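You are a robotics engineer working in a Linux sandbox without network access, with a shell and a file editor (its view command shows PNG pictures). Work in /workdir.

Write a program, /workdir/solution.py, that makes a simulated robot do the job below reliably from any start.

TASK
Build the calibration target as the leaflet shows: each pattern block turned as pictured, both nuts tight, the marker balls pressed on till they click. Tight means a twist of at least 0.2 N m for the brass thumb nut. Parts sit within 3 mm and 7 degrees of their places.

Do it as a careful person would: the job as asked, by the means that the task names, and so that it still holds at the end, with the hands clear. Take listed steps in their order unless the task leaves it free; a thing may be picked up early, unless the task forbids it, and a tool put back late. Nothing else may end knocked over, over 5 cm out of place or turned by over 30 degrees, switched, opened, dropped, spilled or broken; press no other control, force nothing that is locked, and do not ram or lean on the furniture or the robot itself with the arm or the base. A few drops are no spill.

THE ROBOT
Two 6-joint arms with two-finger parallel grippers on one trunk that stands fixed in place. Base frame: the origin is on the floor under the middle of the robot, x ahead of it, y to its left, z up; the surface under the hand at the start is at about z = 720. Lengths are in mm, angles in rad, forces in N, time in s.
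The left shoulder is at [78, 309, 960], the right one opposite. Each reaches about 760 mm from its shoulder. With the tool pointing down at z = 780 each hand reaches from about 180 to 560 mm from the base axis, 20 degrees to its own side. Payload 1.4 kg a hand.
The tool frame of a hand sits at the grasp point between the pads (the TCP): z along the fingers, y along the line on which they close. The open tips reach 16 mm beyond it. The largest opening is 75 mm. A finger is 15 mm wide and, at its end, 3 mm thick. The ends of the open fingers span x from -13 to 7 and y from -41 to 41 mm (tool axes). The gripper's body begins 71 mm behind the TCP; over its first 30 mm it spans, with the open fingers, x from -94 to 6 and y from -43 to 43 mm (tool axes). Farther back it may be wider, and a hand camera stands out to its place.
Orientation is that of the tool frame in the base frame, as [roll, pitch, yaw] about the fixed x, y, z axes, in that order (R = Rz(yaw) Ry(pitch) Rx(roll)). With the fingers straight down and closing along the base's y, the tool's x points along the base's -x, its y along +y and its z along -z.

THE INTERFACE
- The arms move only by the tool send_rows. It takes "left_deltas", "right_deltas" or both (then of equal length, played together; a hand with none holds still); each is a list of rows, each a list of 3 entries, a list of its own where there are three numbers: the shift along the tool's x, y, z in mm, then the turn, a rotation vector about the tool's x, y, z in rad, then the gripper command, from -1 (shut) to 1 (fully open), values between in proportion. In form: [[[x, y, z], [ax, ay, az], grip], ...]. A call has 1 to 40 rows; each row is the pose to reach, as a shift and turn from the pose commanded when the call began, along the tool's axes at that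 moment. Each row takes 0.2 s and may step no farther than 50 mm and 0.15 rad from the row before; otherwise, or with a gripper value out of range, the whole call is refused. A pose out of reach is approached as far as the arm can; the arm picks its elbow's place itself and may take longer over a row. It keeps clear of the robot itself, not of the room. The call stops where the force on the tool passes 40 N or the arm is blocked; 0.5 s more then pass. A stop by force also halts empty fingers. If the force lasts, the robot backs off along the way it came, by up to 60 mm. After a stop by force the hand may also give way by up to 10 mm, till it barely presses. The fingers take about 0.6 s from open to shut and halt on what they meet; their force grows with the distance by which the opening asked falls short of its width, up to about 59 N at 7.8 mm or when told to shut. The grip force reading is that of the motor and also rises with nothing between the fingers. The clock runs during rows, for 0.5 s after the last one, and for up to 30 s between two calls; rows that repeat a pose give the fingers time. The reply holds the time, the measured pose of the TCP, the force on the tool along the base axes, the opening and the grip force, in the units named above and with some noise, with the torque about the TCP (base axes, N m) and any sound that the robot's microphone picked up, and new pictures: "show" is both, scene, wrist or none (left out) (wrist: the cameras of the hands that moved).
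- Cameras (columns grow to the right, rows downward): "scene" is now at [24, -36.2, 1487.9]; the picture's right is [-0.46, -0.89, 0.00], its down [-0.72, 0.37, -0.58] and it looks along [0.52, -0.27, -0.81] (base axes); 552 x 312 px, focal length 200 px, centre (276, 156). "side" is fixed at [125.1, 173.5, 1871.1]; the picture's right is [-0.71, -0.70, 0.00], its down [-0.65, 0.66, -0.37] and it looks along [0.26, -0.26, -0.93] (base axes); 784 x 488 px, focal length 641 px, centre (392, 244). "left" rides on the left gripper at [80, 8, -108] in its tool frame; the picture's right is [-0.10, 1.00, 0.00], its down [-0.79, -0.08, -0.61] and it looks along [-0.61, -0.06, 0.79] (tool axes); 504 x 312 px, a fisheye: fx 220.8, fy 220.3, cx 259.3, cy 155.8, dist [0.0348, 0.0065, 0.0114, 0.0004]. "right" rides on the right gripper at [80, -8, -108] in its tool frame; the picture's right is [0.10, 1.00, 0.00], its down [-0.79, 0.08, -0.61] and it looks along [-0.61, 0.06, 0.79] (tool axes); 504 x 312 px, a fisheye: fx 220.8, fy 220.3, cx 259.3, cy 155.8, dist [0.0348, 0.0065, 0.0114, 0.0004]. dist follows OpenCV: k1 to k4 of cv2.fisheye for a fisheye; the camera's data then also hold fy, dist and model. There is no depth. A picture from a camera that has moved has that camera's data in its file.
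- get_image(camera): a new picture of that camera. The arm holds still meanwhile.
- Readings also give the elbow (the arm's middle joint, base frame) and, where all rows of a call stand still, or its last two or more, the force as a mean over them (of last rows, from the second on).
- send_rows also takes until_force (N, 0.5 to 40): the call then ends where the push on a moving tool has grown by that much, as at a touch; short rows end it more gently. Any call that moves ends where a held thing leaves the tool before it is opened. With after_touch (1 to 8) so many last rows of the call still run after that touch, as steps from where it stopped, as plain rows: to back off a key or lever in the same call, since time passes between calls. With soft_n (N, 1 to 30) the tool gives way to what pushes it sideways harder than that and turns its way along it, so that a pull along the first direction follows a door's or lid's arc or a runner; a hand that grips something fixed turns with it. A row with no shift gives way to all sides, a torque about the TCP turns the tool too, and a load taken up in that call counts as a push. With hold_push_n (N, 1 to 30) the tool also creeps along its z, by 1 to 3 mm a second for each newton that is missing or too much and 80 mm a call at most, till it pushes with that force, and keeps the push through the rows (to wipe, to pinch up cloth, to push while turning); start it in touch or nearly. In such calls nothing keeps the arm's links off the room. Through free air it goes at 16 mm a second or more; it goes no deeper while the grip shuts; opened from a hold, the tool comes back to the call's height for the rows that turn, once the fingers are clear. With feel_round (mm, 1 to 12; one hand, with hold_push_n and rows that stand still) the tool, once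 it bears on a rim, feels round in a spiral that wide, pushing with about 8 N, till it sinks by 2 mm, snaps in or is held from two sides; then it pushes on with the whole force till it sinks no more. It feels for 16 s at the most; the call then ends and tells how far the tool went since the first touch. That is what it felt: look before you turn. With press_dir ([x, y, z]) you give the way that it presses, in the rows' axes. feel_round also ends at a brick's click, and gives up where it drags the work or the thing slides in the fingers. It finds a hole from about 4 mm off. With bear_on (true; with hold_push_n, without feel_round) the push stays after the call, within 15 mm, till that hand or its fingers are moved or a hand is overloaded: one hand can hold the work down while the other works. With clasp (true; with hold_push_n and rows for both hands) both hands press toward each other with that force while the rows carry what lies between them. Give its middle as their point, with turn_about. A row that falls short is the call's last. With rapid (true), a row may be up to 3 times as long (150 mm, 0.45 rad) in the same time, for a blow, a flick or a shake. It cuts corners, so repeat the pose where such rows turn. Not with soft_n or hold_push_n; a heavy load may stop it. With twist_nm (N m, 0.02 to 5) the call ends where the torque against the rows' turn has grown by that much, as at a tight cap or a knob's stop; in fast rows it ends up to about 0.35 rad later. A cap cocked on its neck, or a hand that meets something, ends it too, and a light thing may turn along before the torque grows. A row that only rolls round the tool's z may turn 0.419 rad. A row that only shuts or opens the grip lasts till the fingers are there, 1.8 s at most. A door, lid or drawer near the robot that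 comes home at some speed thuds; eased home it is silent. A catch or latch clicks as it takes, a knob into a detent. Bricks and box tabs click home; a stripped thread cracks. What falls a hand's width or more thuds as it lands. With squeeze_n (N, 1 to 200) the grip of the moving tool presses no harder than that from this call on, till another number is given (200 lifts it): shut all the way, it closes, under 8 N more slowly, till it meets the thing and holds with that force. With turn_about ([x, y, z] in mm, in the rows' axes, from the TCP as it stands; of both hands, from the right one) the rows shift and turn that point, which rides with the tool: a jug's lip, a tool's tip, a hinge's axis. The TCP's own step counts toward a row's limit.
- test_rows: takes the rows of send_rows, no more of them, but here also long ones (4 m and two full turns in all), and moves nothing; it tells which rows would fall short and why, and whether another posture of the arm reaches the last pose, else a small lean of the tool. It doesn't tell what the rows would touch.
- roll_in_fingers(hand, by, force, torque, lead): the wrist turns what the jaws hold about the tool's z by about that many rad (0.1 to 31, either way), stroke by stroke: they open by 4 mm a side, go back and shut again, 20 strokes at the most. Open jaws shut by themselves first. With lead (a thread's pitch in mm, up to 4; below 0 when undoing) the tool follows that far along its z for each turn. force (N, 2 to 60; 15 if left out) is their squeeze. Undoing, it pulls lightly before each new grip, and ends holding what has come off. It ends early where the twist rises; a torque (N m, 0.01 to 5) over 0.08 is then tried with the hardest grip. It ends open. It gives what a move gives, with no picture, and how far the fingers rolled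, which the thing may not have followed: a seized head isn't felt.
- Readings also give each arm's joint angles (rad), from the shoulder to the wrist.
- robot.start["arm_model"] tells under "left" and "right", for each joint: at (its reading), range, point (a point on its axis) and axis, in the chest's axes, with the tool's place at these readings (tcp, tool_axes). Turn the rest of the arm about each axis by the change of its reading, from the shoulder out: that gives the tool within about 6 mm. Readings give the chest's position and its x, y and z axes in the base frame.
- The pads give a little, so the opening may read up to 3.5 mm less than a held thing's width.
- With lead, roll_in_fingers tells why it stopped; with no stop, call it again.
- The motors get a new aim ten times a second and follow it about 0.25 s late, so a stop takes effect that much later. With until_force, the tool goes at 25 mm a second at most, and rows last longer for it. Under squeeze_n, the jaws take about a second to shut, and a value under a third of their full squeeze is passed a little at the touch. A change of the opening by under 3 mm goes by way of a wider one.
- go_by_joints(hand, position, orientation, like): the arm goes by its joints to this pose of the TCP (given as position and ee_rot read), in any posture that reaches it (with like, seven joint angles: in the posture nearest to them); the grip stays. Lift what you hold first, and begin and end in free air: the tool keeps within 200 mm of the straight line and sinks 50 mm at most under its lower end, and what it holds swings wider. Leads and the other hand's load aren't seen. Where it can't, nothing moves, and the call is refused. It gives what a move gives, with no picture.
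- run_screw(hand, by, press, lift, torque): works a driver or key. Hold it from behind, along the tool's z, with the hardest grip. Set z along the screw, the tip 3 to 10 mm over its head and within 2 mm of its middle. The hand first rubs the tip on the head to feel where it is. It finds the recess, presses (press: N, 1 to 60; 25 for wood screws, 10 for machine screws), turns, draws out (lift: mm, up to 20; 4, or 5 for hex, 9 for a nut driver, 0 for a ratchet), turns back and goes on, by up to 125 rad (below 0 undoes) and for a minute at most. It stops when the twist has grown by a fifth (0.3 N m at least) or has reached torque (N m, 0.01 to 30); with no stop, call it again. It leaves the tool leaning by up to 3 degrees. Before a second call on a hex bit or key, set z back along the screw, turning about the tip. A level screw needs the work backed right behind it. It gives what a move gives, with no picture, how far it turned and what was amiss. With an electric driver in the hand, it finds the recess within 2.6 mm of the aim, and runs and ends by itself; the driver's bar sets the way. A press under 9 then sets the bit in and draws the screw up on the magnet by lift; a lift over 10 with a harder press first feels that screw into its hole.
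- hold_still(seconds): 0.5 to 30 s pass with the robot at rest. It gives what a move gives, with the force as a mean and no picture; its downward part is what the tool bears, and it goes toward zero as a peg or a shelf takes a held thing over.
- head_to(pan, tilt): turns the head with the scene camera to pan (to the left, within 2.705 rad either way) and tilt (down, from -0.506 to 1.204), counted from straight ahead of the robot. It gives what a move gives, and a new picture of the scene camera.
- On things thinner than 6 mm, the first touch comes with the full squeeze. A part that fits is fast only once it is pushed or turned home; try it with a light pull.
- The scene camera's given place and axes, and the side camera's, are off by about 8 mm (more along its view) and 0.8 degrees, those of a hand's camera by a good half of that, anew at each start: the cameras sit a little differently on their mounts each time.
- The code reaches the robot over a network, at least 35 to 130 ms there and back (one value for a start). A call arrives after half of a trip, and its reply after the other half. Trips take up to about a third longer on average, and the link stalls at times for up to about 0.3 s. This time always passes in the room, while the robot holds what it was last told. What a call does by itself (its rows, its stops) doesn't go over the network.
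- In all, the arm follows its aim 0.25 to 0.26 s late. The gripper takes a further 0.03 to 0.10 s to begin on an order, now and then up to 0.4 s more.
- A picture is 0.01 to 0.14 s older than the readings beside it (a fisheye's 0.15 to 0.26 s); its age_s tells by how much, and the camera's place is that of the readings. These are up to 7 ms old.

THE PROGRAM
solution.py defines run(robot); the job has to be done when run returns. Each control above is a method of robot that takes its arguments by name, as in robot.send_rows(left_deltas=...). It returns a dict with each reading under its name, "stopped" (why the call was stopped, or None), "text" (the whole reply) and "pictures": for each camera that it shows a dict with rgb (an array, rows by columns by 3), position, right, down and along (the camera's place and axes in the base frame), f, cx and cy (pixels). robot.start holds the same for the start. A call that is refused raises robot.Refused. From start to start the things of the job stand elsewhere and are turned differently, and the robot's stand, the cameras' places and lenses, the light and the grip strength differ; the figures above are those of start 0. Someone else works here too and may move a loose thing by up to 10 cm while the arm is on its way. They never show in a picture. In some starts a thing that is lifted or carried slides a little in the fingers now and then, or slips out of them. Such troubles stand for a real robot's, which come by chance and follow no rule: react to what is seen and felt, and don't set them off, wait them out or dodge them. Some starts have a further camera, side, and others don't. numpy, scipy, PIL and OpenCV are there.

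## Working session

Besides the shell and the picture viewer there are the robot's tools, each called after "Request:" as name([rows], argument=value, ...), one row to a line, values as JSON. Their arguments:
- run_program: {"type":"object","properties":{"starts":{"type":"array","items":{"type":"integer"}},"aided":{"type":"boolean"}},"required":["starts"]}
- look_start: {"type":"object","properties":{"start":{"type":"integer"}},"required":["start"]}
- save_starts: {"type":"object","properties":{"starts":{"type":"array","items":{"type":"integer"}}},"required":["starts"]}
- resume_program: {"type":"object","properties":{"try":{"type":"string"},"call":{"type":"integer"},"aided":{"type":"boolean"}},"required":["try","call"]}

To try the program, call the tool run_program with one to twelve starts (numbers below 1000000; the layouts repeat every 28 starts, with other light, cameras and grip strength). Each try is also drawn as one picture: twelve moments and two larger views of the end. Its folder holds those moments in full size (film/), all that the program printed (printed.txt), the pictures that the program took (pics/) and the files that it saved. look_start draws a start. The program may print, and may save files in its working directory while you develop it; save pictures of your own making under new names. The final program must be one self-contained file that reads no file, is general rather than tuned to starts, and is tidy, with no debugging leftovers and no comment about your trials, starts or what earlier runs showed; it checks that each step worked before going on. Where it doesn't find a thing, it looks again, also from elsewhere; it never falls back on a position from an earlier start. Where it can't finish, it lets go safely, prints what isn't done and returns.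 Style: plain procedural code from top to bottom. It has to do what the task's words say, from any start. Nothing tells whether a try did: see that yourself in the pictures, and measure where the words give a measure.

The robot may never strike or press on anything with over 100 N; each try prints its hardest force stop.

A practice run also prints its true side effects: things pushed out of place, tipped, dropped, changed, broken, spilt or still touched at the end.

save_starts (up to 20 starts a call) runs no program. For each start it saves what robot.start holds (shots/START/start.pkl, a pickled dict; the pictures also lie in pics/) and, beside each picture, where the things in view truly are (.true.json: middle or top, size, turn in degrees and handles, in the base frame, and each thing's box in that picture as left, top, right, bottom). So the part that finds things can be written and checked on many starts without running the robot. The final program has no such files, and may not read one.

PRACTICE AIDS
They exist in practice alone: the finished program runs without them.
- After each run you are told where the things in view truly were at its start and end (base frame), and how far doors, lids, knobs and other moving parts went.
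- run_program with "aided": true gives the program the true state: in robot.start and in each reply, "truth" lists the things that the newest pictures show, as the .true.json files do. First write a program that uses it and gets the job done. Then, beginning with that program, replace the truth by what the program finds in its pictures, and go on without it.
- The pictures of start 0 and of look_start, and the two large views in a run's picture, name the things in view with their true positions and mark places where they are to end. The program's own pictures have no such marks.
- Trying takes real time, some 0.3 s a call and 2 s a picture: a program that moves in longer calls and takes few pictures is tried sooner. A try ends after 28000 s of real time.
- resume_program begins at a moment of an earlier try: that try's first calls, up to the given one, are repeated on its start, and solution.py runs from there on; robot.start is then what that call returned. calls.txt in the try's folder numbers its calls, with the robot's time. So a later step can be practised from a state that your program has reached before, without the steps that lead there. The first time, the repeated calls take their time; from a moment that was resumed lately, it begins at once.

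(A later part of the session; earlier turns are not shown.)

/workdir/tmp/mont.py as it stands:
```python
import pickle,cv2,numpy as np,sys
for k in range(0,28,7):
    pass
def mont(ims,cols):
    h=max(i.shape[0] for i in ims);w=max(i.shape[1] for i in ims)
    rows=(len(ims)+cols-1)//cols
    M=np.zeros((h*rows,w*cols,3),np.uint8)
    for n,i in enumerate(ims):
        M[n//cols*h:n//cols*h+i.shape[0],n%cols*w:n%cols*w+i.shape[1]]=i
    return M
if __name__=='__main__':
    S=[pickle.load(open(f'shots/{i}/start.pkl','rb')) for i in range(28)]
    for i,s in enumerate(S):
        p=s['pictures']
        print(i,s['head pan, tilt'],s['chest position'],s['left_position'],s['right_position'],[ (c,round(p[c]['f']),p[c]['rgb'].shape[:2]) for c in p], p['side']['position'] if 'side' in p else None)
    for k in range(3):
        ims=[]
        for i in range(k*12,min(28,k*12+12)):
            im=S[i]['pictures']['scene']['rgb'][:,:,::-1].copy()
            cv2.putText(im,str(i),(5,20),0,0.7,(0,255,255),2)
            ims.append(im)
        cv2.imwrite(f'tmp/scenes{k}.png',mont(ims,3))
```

View /workdir/tmp/sides0.png

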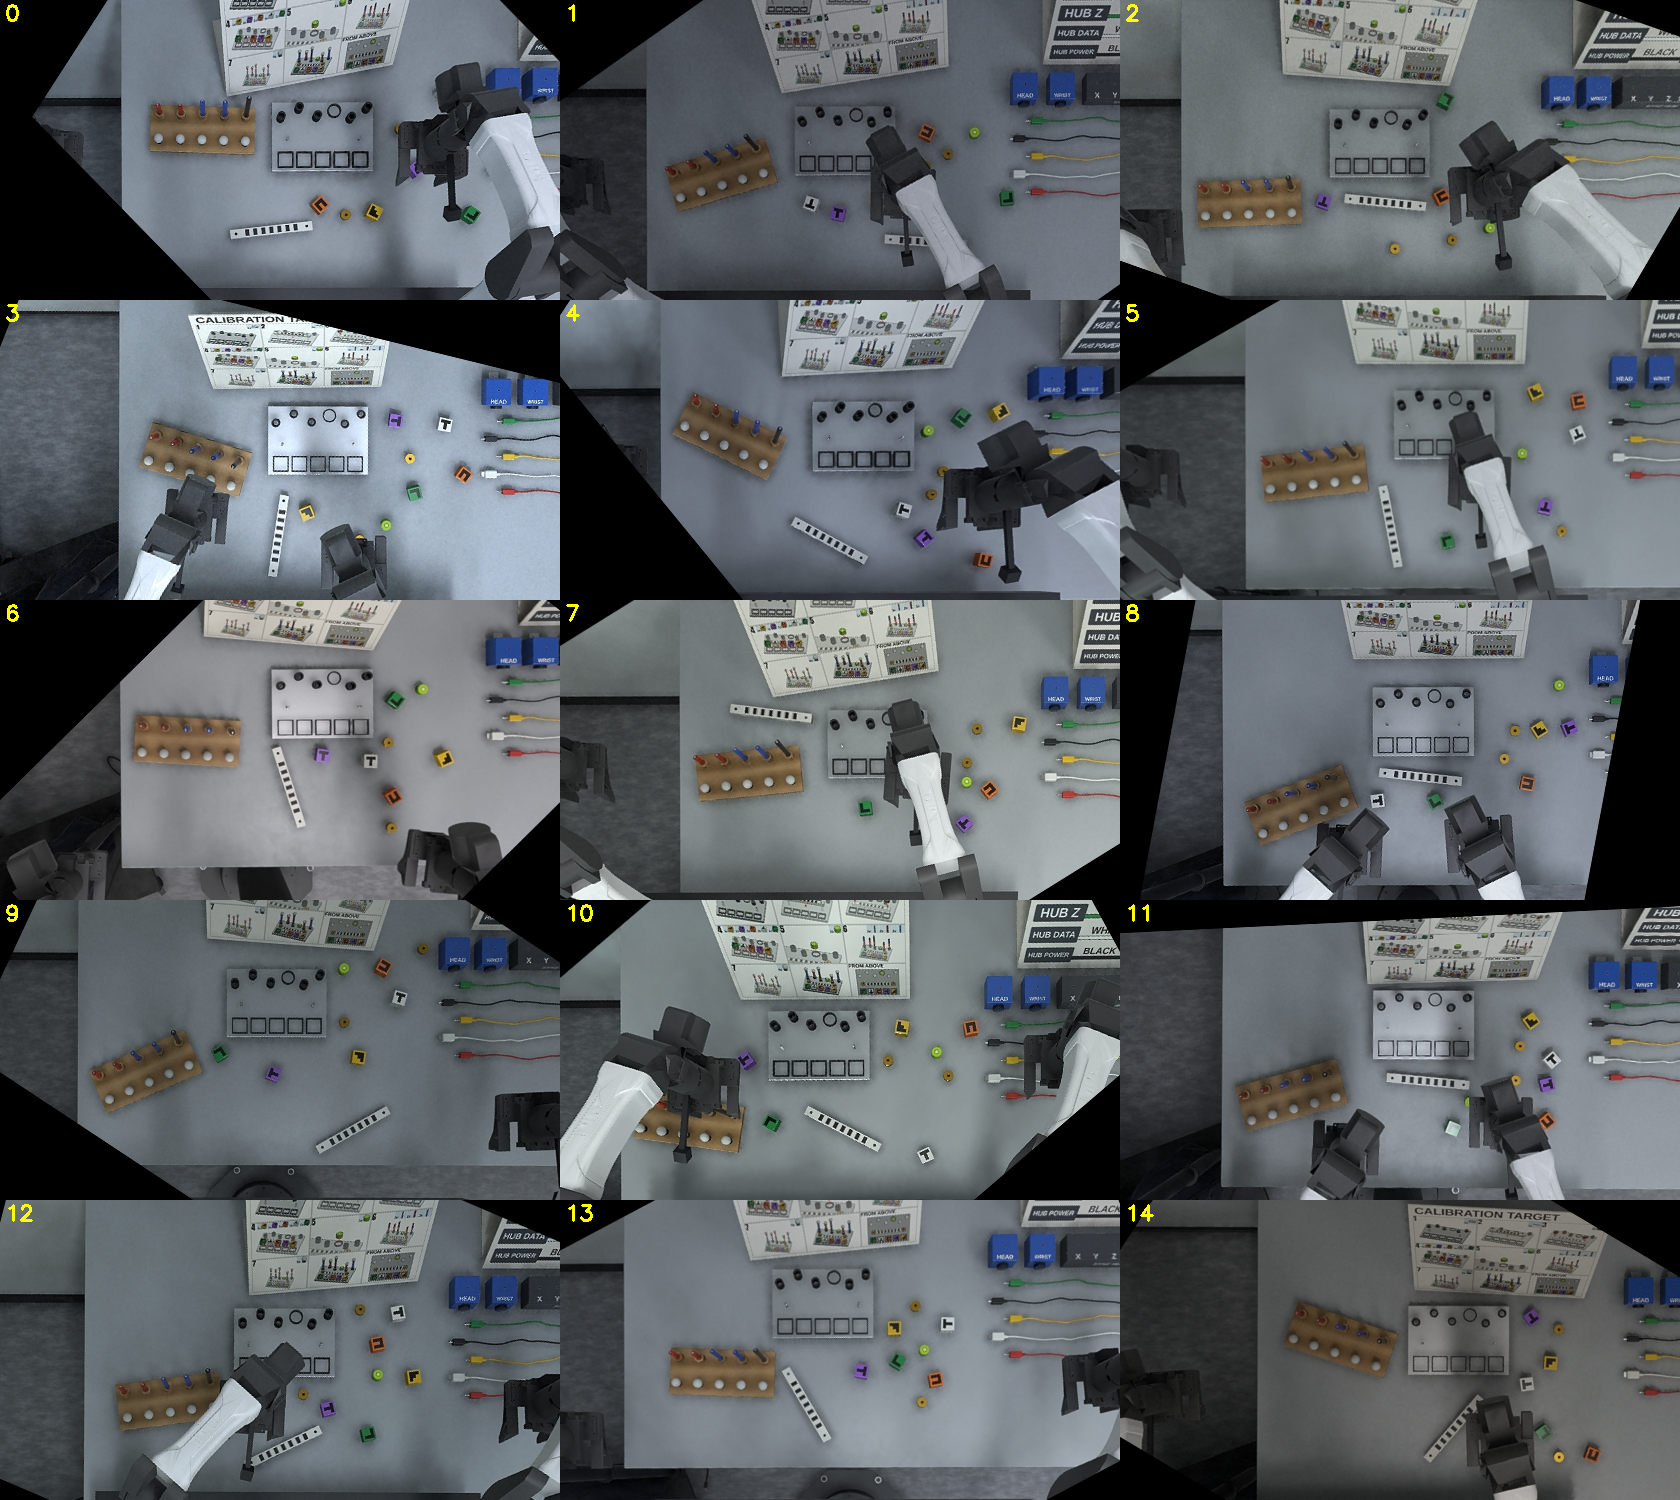

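View /workdir/tmp/sides1.png

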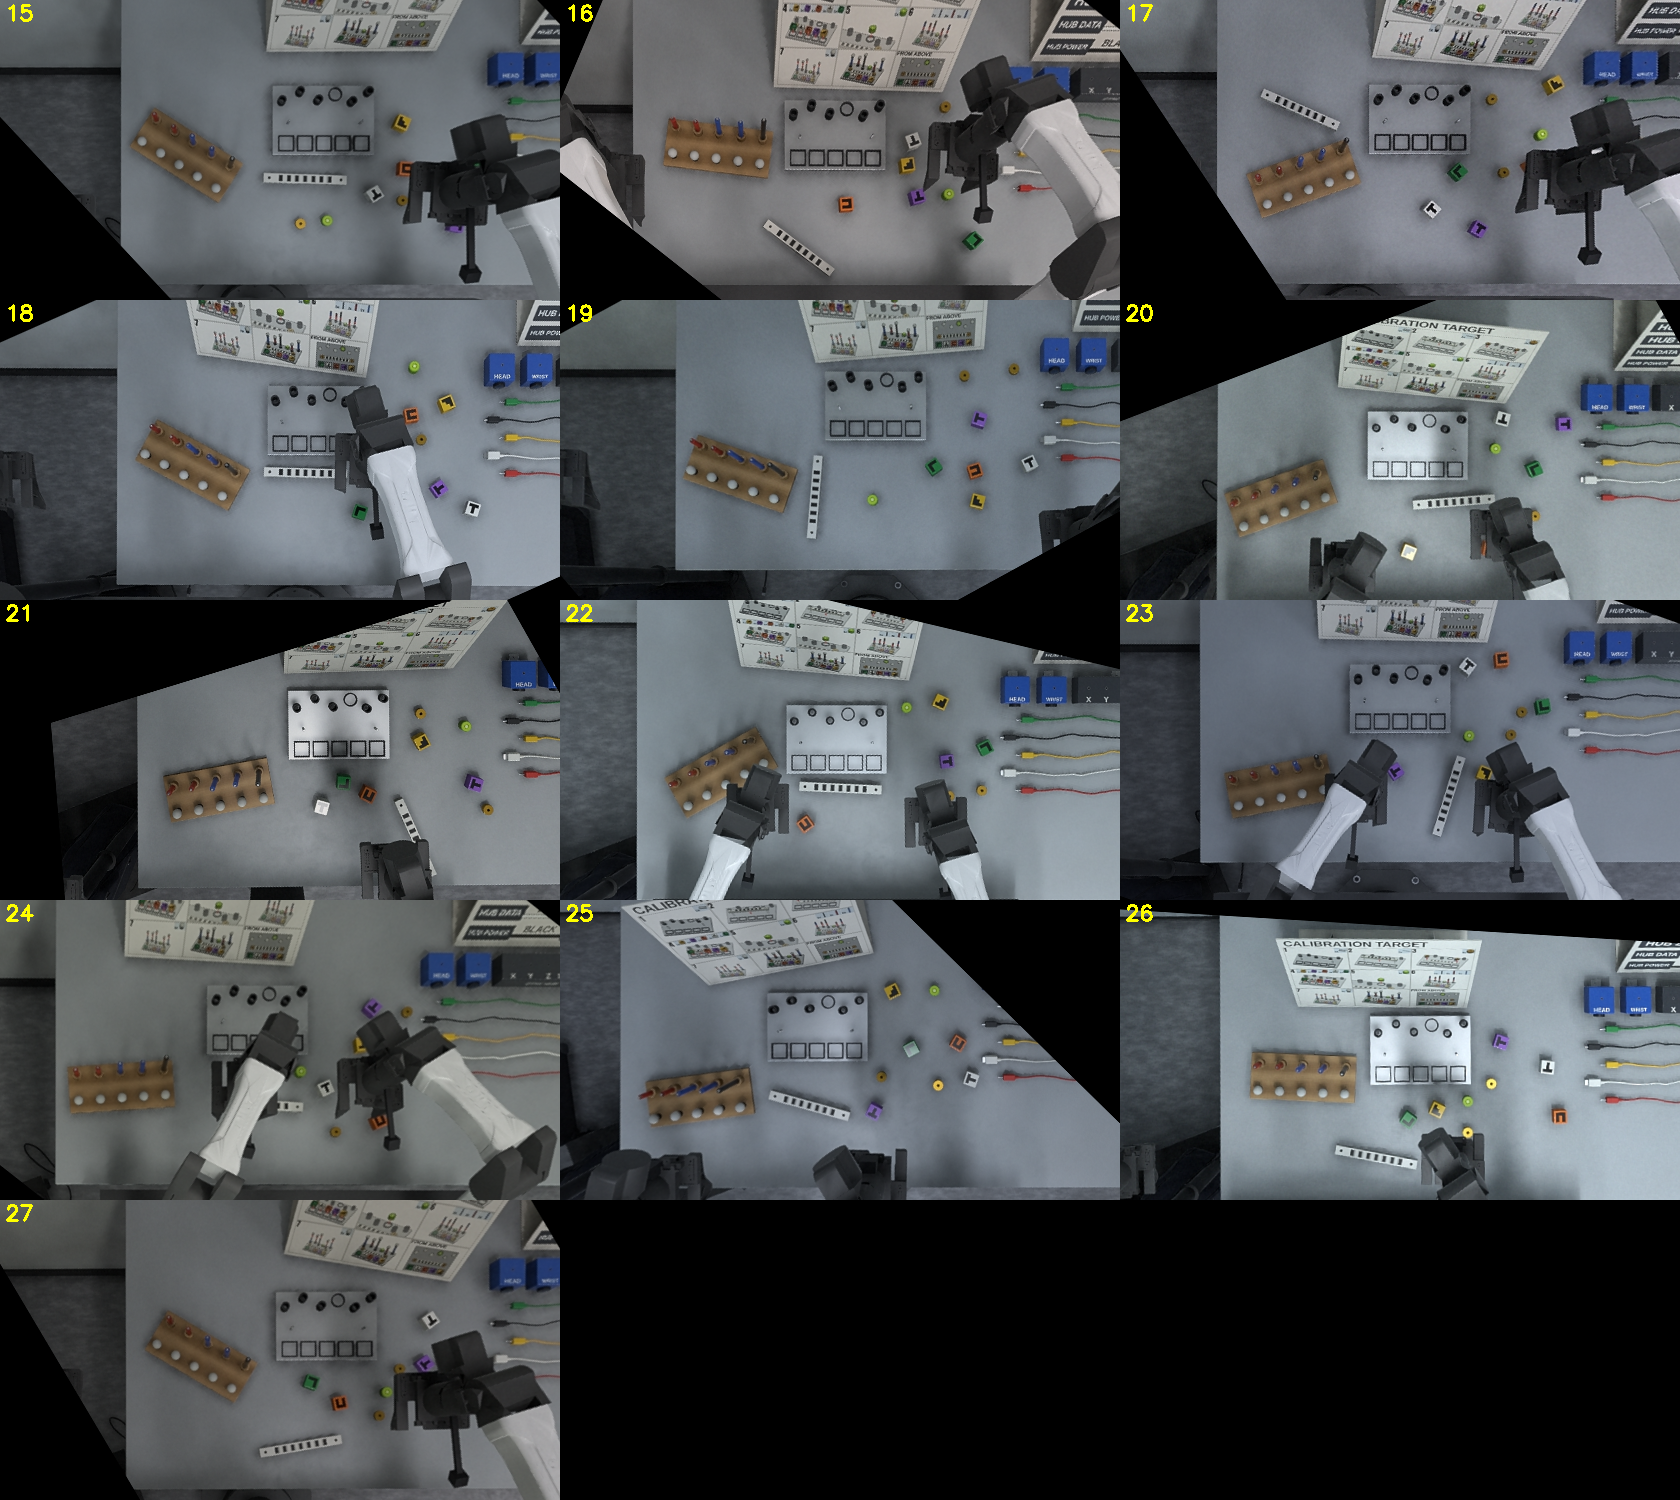

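```bash
cd /workdir; cat > tmp/b.py <<'E'
import pickle,cv2,numpy as np,sys,json
s=pickle.load(open('shots/0/start.pkl','rb'))
im=s['pictures']['side']['rgb'][:,:,::-1]
src=np.float32([[85,165],[258,-12],[337,133],[207,277]])
H=cv2.getPerspectiveTransform(src,np.float32([[0,0],[1200,0],[1200,1000],[0,1000]]))
cv2.imwrite('tmp/leaf.png',cv2.warpPerspective(im,H,(1200,1000),flags=cv2.INTER_CUBIC))
E
python3 tmp/b.py
```

```text
(no output)
```

View /workdir/tmp/leaf.png

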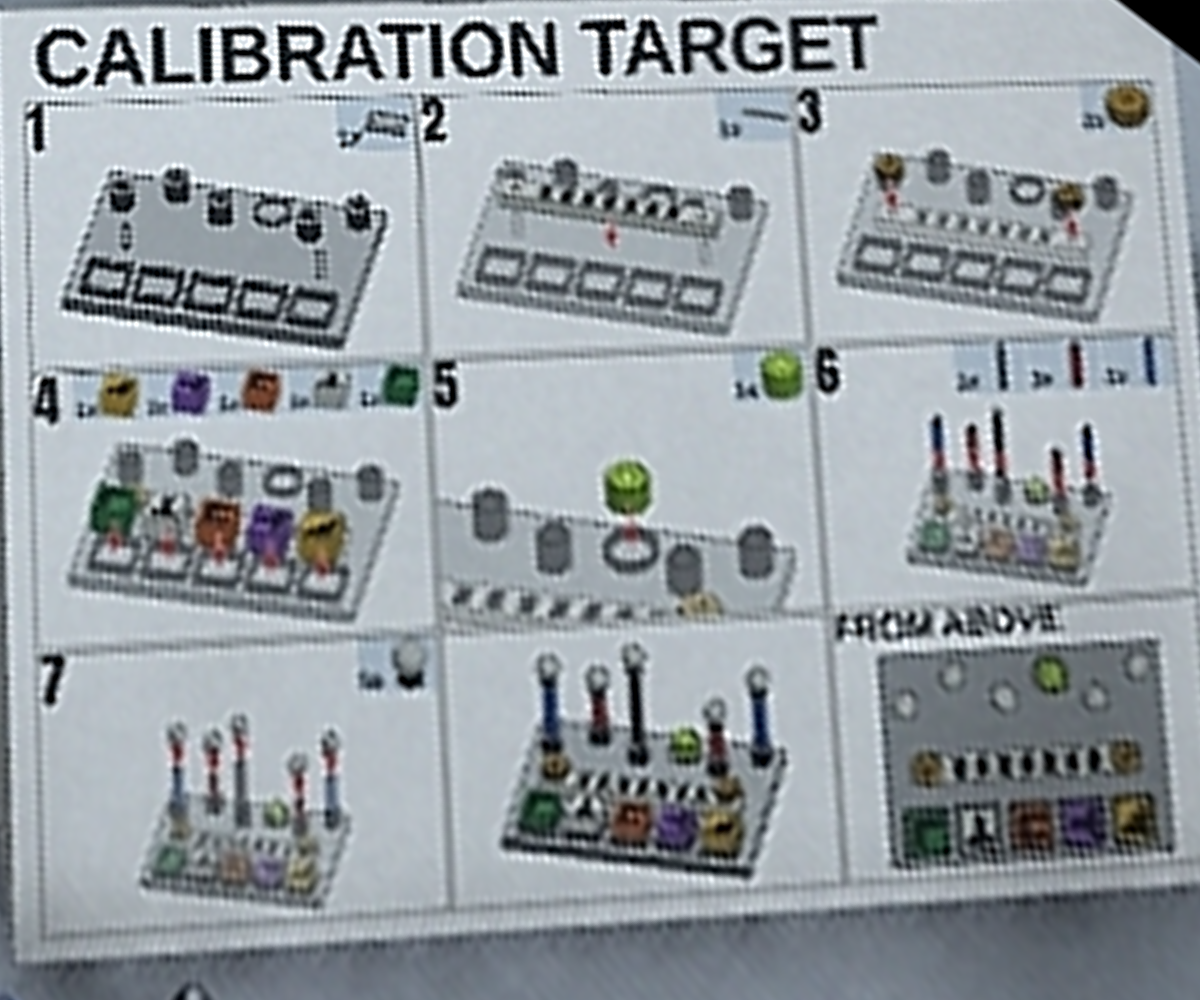

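```bash
cd /workdir; cat > tmp/b.py <<'E'
import pickle,cv2,numpy as np,sys,json
sys.path.insert(0,'tmp')
from mont import mont
ref=cv2.imread('tmp/leaf.png'); ref=cv2.resize(ref,None,fx=.5,fy=.5,interpolation=cv2.INTER_AREA)
sift=cv2.SIFT_create()
k0,d0=sift.detectAndCompute(cv2.cvtColor(ref,6),None)
ims=[]
for i in range(28):
    s=pickle.load(open(f'shots/{i}/start.pkl','rb'))
    im=cv2.resize(s['pictures']['side']['rgb'][:,:,::-1],None,fx=2.5,fy=2.5,interpolation=cv2.INTER_CUBIC)
    k,d=sift.detectAndCompute(cv2.cvtColor(im,6),None)
    m=[a for a,b in cv2.BFMatcher().knnMatch(d0,d,k=2) if a.distance<.85*b.distance]
    H,inl=cv2.findHomography(np.float32([k[a.trainIdx].pt for a in m]),np.float32([k0[a.queryIdx].pt for a in m]),cv2.RANSAC,4)
    if inl.sum()<15: continue
    w=cv2.warpPerspective(im,np.diag([1.4,1.4,1])@H,(840,700),flags=cv2.INTER_CUBIC)[420:640,320:840]
    w=cv2.normalize(w,None,0,300,cv2.NORM_MINMAX)
    cv2.putText(w,str(i),(5,20),0,0.7,(0,0,255),2)
    ims.append(w)
cv2.imwrite('tmp/leafs.png',mont(ims,3))
E
python3 tmp/b.py
```

```text
(no output)
```

View /workdir/tmp/leafs.png

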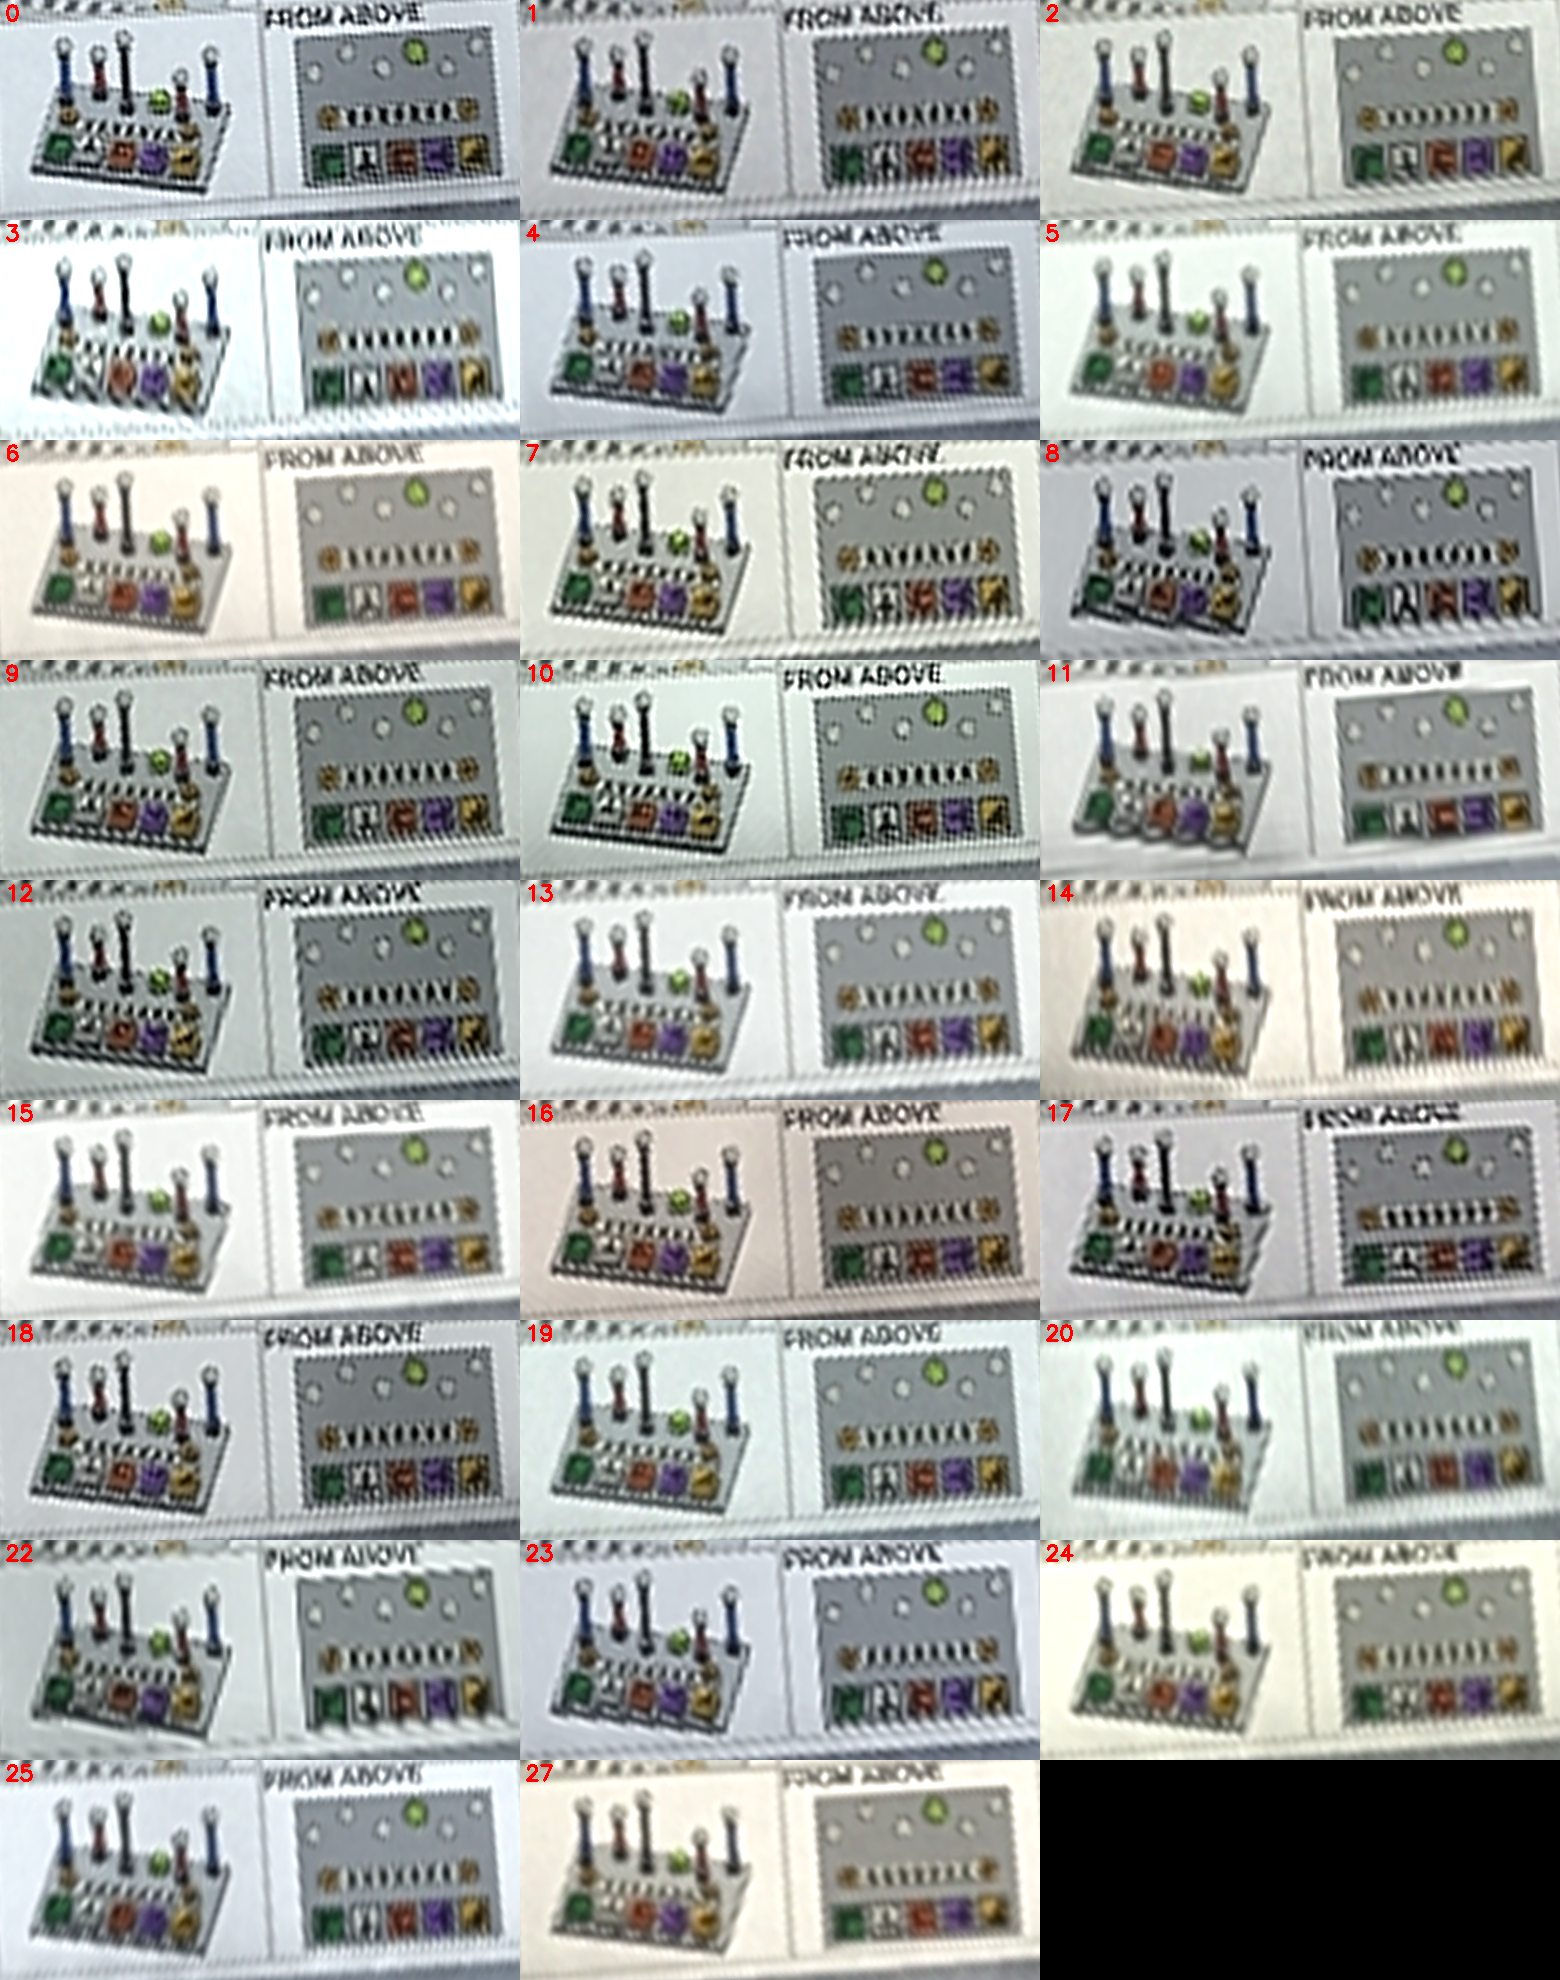

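```bash
cd /workdir; mkdir -p dev; cat > dev/kin0.py <<'E'
import pickle,numpy as np
from scipy.spatial.transform import Rotation as Rot
np.set_printoptions(precision=3,suppress=True,linewidth=160)
def zero_model(m,qz):
    at=np.array(m['at']);P=np.array(m['point']);A=np.array(m['axis'])
    R=np.eye(3);t=np.zeros(3);Ps=[];As=[]
    for i in [0,1,3,4,5,6]:
        a=A[i]/np.linalg.norm(A[i])
        Ps.append(R@P[i]+t);As.append(R@a)
        Ri=Rot.from_rotvec(a*(qz[i]-at[i])).as_matrix()
        t=t+R@(P[i]-Ri@P[i]);R=R@Ri
    return np.array(Ps),np.array(As),R@m['tcp']+t,R@np.array(m['tool_axes']).T
for i in [0,1,8]:
    s=pickle.load(open(f'shots/{i}/start.pkl','rb'))
    for h in ['left','right']:
        P,A,t,R=zero_model(s['arm_model'][h],[0,0,0,np.pi/2,np.pi/2,np.pi/2,0])
        print(h);print(np.c_[P,A]);print(t,R.ravel())
E
python3 dev/kin0.py; python3 -c "
import pickle,cv2,numpy as np
s=pickle.load(open('shots/0/start.pkl','rb'))
a=cv2.resize(s['pictures']['right']['rgb'][:,:,::-1],None,fx=2.5,fy=2.5,interpolation=cv2.INTER_CUBIC)
a=(255*(a/255.)**.6).astype('uint8')
cv2.imwrite('tmp/v.png',a)"
```

```text
left
[[ 60.    300.    -40.9     0.      0.     -1.   ]
 [ 79.991 299.985   0.     -0.      1.      0.   ]
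 [ 80.012 299.95  264.029  -0.      1.     -0.   ]
 [324.999 300.017 324.046  -0.      1.      0.   ]
 [364.446 300.031 249.985   1.     -0.     -0.   ]
 [324.996 299.936 214.739  -0.      0.      1.   ]]
[280.933 299.965  83.714] [-1. -0.  0. -0.  1. -0.  0. -0. -1.]
right
[[  60.    -300.     -40.9      0.       0.       1.   ]
 [  80.041 -299.938   -0.       0.       1.       0.   ]
 [  79.986 -299.977  264.025    0.       1.       0.   ]
 [ 325.032 -299.983  323.996    0.       1.       0.   ]
 [ 364.534 -299.996  250.014   -1.       0.      -0.   ]
 [ 325.032 -300.05   214.696    0.       0.      -1.   ]]
[ 280.993 -299.998   83.739] [-1.  0.  0.  0.  1.  0. -0.  0. -1.]
left
[[ 60.    300.    -40.9     0.      0.     -1.   ]
 [ 80.03  299.937   0.     -0.      1.      0.   ]
 [ 80.021 300.014 263.962  -0.      1.     -0.   ]
 [325.025 299.956 323.969  -0.      1.     -0.   ]
 [364.467 299.992 249.973   1.      0.     -0.   ]
 [325.029 299.985 214.662   0.      0.      1.   ]]
[281.009 299.942  83.694] [-1. -0. -0. -0.  1. -0.  0. -0. -1.]
right
[[  60.    -300.     -40.9      0.       0.       1.   ]
 [  80.041 -299.954    0.      -0.       1.       0.   ]
 [  80.042 -300.006  263.999   -0.       1.       0.   ]
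 [ 325.056 -299.984  324.017   -0.       1.      -0.   ]
 [ 364.548 -300.012  249.938   -1.      -0.       0.   ]
 [ 324.983 -299.999  214.716   -0.       0.      -1.   ]]
[ 280.988 -299.921   83.677] [-1.  0. -0. -0.  1.  0.  0.  0. -1.]
left
[[ 60.    300.    -40.9     0.      0.     -1.   ]
 [ 80.032 299.937  -0.      0.      1.      0.   ]
 [ 80.027 299.939 264.003   0.      1.      0.   ]
 [324.997 299.967 324.004   0.      1.      0.   ]
 [364.515 299.983 250.006   1.     -0.      0.   ]
 [324.972 299.962 214.7    -0.      0.      1.   ]]
[281.053 299.995  83.699] [-1.  0.  0.  0.  1. -0. -0. -0. -1.]
right
[[  60.    -300.     -40.9      0.       0.       1.   ]
 [  79.996 -299.928    0.       0.       1.       0.   ]
 [  79.988 -299.945  264.018    0.       1.       0.   ]
 [ 325.033 -300.035  324.025    0.       1.       0.   ]
 [ 364.553 -299.988  250.015   -1.       0.       0.   ]
 [ 324.945 -300.02   214.725   -0.       0.      -1.   ]]
[ 280.951 -299.998   83.719] [-1.  0. -0.  0.  1.  0.  0.  0. -1.]
```

View /workdir/tmp/v.png

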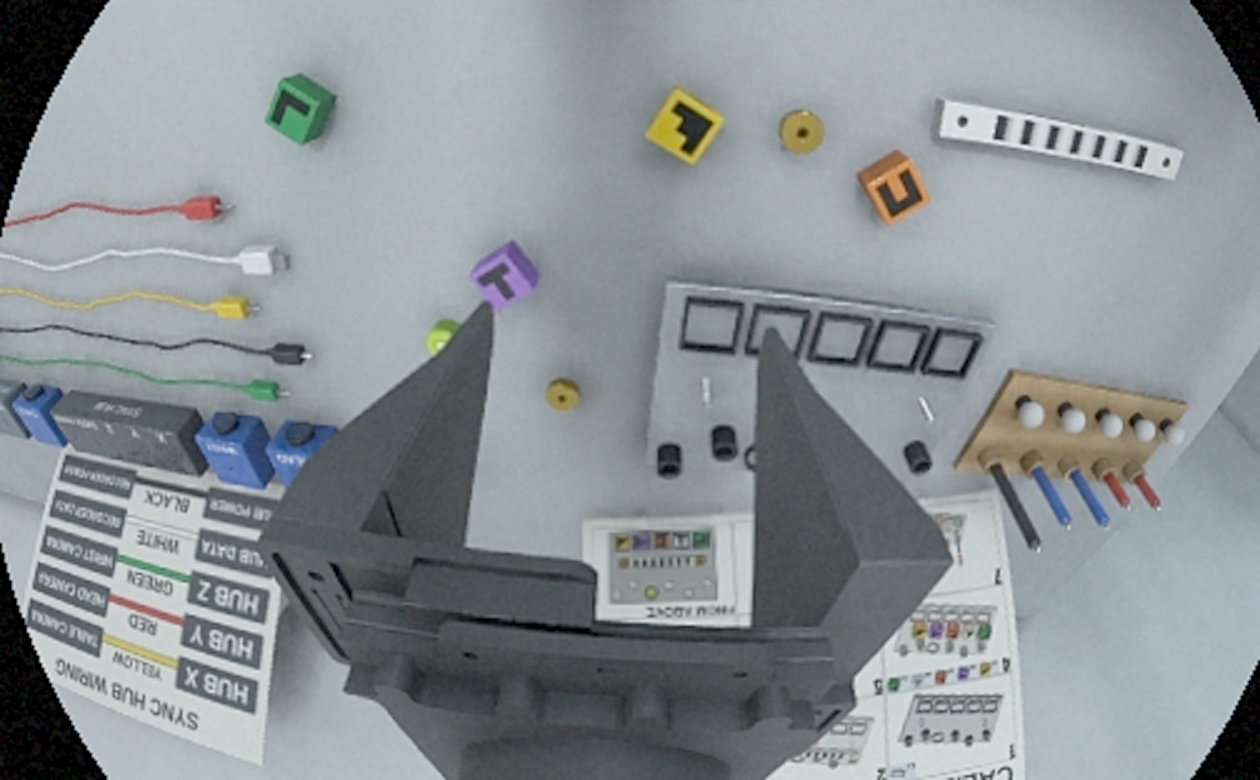

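```bash
cd /workdir; cat > dev/kin.py <<'E'
import numpy as np
from scipy.spatial.transform import Rotation as Rot

SIDE = {"left": 1.0, "right": -1.0}
FORE = np.hypot(245.0, 60.0)
FORE_BEND = np.arctan2(60.0, 245.0)
Q_LOW = np.array([-2.55, -1.536, 0.24, -1.536, -1.536, -2.059])
Q_HIGH = np.array([2.55, 2.059, 3.054, 1.536, 1.536, 2.059])


def rx(a):
    c, s = np.cos(a), np.sin(a)
    return np.array([[1, 0, 0], [0, c, -s], [0, s, c]])


def ry(a):
    c, s = np.cos(a), np.sin(a)
    return np.array([[c, 0, s], [0, 1, 0], [-s, 0, c]])


def rz(a):
    c, s = np.cos(a), np.sin(a)
    return np.array([[c, -s, 0], [s, c, 0], [0, 0, 1]])


DOWN = np.diag([-1.0, 1.0, -1.0])


def pose(R, p):
    T = np.eye(4)
    T[:3, :3] = R
    T[:3, 3] = p
    return T


def plain_joints(hand, q):
    """Joint readings as turns about z, y, y, y, x, z of the base axes."""
    s = SIDE[hand]
    return np.array([-s * q[0], q[1], q[3], q[4], s * (q[5] - np.pi / 2), s * q[6]])


def fk(hand, q):
    pitch = q[1] + q[2] + q[3]
    a = q[1] + q[2] - FORE_BEND
    r = 20 + 264 * np.sin(q[1]) + FORE * np.sin(a) + 74 * np.sin(pitch)
    z = 264 * np.cos(q[1]) + FORE * np.cos(a) + 74 * np.cos(pitch)
    R = rz(q[0]) @ ry(pitch - np.pi) @ rx(q[4]) @ rz(q[5]) @ DOWN
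    wrist = np.array([60 + r * np.cos(q[0]), 300 * SIDE[hand] + r * np.sin(q[0]), 960 + z])
    return pose(R, wrist + R @ [44.0, 0, 166.3])


def ik(hand, T):
    """Joint angles for a tool pose, and the length (mm) that the arm has to spare."""
    R = T[:3, :3]
    w = T[:3, 3] - R @ [44.0, 0, 166.3] - [60, 300 * SIDE[hand], 960]
    q0 = np.arctan2(w[1], w[0])
    M = rz(-q0) @ R @ DOWN
    lean = np.arctan2(M[0, 2], M[2, 2])
    q4 = -np.arcsin(np.clip(M[1, 2], -1, 1))
    q5 = np.arctan2(M[1, 0], M[1, 1])
    r = np.hypot(w[0], w[1]) - 20 + 74 * np.sin(lean)
    z = w[2] + 74 * np.cos(lean)
    d = np.hypot(r, z)
    bend = np.arccos(np.clip((d * d - 264 ** 2 - FORE ** 2) / (2 * 264 * FORE), -1, 1))
    q1 = np.arctan2(r, z) - np.arctan2(FORE * np.sin(bend), 264 + FORE * np.cos(bend))
    q2 = bend + FORE_BEND
    return np.array([q0, q1, q2, lean + np.pi - q1 - q2, q4, q5]), 264 + FORE - d
E
cat > dev/t.py <<'E'
import pickle,sys; sys.path.insert(0,'dev')
from kin import *
np.set_printoptions(precision=3,suppress=True,linewidth=160)
for i in [0,9]:
  s=pickle.load(open(f'shots/{i}/start.pkl','rb'))
  for h in SIDE:
    q=plain_joints(h,s[h+'_joint angles']);T=fk(h,q)
    Tm=pose(Rot.from_euler('xyz',s[h+'_ee_rot']).as_matrix(),s[h+'_position'])
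    print(q,ik(h,Tm),T[:3,3]-Tm[:3,3],Rot.from_matrix(T[:3,:3].T@Tm[:3,:3]).as_rotvec())
# max radial reach for yaw (rel radial), tilt about tool y (pos=camera under), roll
for z in [742,800]:
  print('z',z,'cols tilt',list(range(-75,76,15)))
  for yaw in range(0,181,15):
    row=[]
    for t in range(-75,76,15):
        R=rz(np.radians(yaw))@ry(-np.radians(t))@DOWN
        best=0
        for r in range(800,200,-4):
            q,sp=ik('right',pose(R,[60+r,-300,z]))
            if sp>2 and np.all(q>Q_LOW) and np.all(q<Q_HIGH): best=r;break
        row.append(best)
    print(yaw,row)
E
python3 dev/t.py
```

```text
[ 0.473  0.445  1.431  1.257  0.014 -0.468] (array([ 0.473,  0.446,  1.429,  1.258,  0.013, -0.468]), np.float64(88.44355504443968)) [-0.299 -0.03  -0.233] [ 0.001 -0.001 -0.001]
[ 0.152  0.349  1.574  1.216  0.007 -0.154] (array([ 0.153,  0.347,  1.575,  1.216,  0.006, -0.154]), np.float64(110.72097246322022)) [ 0.319 -0.049 -0.277] [ 0.001 -0.    -0.   ]
[ 0.771  0.414  1.484  1.236  0.01  -0.766] (array([ 0.771,  0.413,  1.484,  1.236,  0.01 , -0.765]), np.float64(96.56149526205712)) [-0.235  0.018 -0.442] [-0.001 -0.002 -0.001]
[-0.436  0.105  1.592  1.438 -0.009  0.433] (array([-0.436,  0.104,  1.592,  1.438, -0.011,  0.433]), np.float64(113.41809153270106)) [ 0.159  0.111 -0.25 ] [ 0.001  0.    -0.   ]
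z 742 cols tilt [-75, -60, -45, -30, -15, 0, 15, 30, 45, 60, 75]
0 [0, 216, 284, 360, 428, 488, 552, 616, 672, 716, 740]
15 [0, 220, 292, 364, 432, 488, 552, 612, 668, 708, 732]
30 [0, 232, 308, 376, 440, 492, 548, 604, 652, 692, 716]
45 [0, 260, 332, 400, 452, 500, 544, 588, 628, 664, 684]
60 [216, 300, 376, 432, 472, 508, 540, 572, 596, 620, 640]
75 [264, 364, 428, 468, 496, 520, 536, 548, 556, 556, 544]
90 [352, 452, 484, 508, 524, 528, 532, 528, 512, 484, 0]
105 [504, 532, 548, 552, 552, 540, 528, 504, 0, 0, 0]
120 [448, 612, 608, 596, 576, 552, 0, 0, 0, 0, 0]
135 [280, 316, 336, 316, 248, 0, 0, 0, 0, 0, 0]
150 [208, 224, 216, 0, 0, 0, 0, 0, 0, 0, 0]
165 [0, 0, 0, 0, 0, 0, 0, 0, 0, 0, 0]
180 [0, 0, 0, 0, 0, 0, 0, 0, 0, 0, 0]
z 800 cols tilt [-75, -60, -45, -30, -15, 0, 15, 30, 45, 60, 75]
0 [0, 0, 264, 340, 420, 480, 544, 608, 668, 720, 748]
15 [0, 0, 268, 348, 420, 484, 544, 608, 664, 712, 744]
30 [0, 212, 288, 360, 432, 488, 544, 600, 652, 696, 724]
45 [0, 240, 316, 388, 448, 492, 540, 584, 628, 664, 692]
60 [0, 280, 360, 424, 468, 504, 536, 564, 592, 620, 648]
75 [248, 352, 420, 464, 492, 512, 532, 544, 552, 556, 548]
90 [340, 452, 488, 508, 520, 524, 524, 520, 508, 472, 0]
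105 [524, 544, 552, 552, 548, 536, 520, 496, 0, 0, 0]
120 [448, 612, 612, 596, 572, 548, 0, 0, 0, 0, 0]
135 [280, 316, 336, 316, 248, 0, 0, 0, 0, 0, 0]
150 [212, 0, 0, 0, 0, 0, 0, 0, 0, 0, 0]
165 [0, 0, 0, 0, 0, 0, 0, 0, 0, 0, 0]
180 [0, 0, 0, 0, 0, 0, 0, 0, 0, 0, 0]
```

```bash
cd /workdir; cat > dev/exp_base.py <<'E'
import pickle, time, os, sys
np.set_printoptions(precision=2, suppress=True, linewidth=200)
LOG = []
class G: pass
def reading(r, h):
    return pose(Rot.from_euler('xyz', r[h + '_ee_rot']).as_matrix(), r[h + '_position'])
def call(name, tag='', **kw):
    t = time.time()
    r = getattr(G.robot, name)(**kw)
    if 'left_position' in r: G.last = r
    LOG.append(dict(name=name, tag=tag, kw=kw, r=r, cmd={h: G.cmd[h].copy() for h in G.cmd}, dt=time.time() - t))
    return r
def begin(robot):
    G.robot = robot; G.last = robot.start
    G.cmd = {h: reading(robot.start, h) for h in SIDE}
    G.grip = {h: 1.0 for h in SIDE}
    LOG.append(dict(name='start', tag='', kw={}, r=robot.start, cmd={h: G.cmd[h].copy() for h in G.cmd}, dt=0))
def save():
    pickle.dump(LOG, open('log.pkl', 'wb'))
def move(h, T, step=40, turn=0.13, grip=None, hold=0, tag='', quiet=False, **kw):
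    if grip is not None: G.grip[h] = grip
    D = np.linalg.inv(G.cmd[h]) @ T
    v = Rot.from_matrix(D[:3, :3]).as_rotvec()
    n = int(max(1, np.ceil(np.linalg.norm(D[:3, 3]) / step), np.ceil(np.linalg.norm(v) / turn)))
    rows = [[(D[:3, 3] * k / n).tolist(), (v * k / n).tolist(), G.grip[h]] for k in range(1, n + 1)]
    rows += [rows[-1]] * hold
    G.cmd[h] = T.copy()
    r = call('send_rows', tag=tag, **{h + '_deltas': rows}, **kw)
    M = reading(r, h)
    if not quiet: print(tag, h, 't', r['clock'], 'cmd', T[:3, 3], 'err', M[:3, 3] - T[:3, 3], np.degrees(Rot.from_matrix(M[:3, :3] @ T[:3, :3].T).as_rotvec()), 'F', r[h + '_wrist_force'], 'gap', r[h+'_finger_gap'], r['stopped'])
    return r
def radial(h, p, tilt, yaw=0):
    a = np.arctan2(p[1] - 300 * SIDE[h], p[0] - 60)
    return pose(rz(a + np.radians(yaw)) @ ry(-np.radians(tilt)) @ DOWN, p)
def at(p, tilt, yaw=0):
    return pose(rz(np.radians(yaw)) @ ry(-np.radians(tilt)) @ DOWN, p)
def run(robot):
    begin(robot)
    try:
        main()
    finally:
        save()
E
cat > dev/e1.py <<'E'
def main():
    print(os.getcwd(), sys.version, os.cpu_count(), os.path.exists('/workdir/dev'))
    print(len(G.last['truth']), G.last['truth'])
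    h='right'
    for p,t,y in [([400,-150,900],0,0),([450,-50,860],0,0),([480,-50,810],10,0),([520,-100,810],15,20),([560,-60,830],25,0),([600,-110,830],40,0),([480,-120,830],0,70),([480,-100,830],10,-50),([400,0,830],0,-30),([400,-50,800],0,0)]:
        T=at(p,t,y); print(ik(h,T))
        r=move(h,T,hold=1,show='wrist',tag='view')
    print(r['text']); print(r.keys())
    move(h,at([300,-400,950],0,0))
    h='left'
    for p,t,y in [([400,300,940],0,0),([440,240,890],0,0),([400,240,830],20,0),([400,180,800],30,0),([450,0,900],10,-20),([520,-30,860],25,-30)]:
        T=at(p,t,y); print(ik(h,T))
        if p[1]==0: move(h,at([400,180,900],10,0))
        r=move(h,T,hold=1,show='wrist',tag='view')
    move(h,at([450,0,950],10,-20))
    move(h,at([250,480,950],0,0))
    r=call('head_to',pan=0.0,tilt=1.0)
    print(r['text'])
E
cat dev/kin.py dev/exp_base.py dev/e1.py > solution.py
```

```text
(no output)
```

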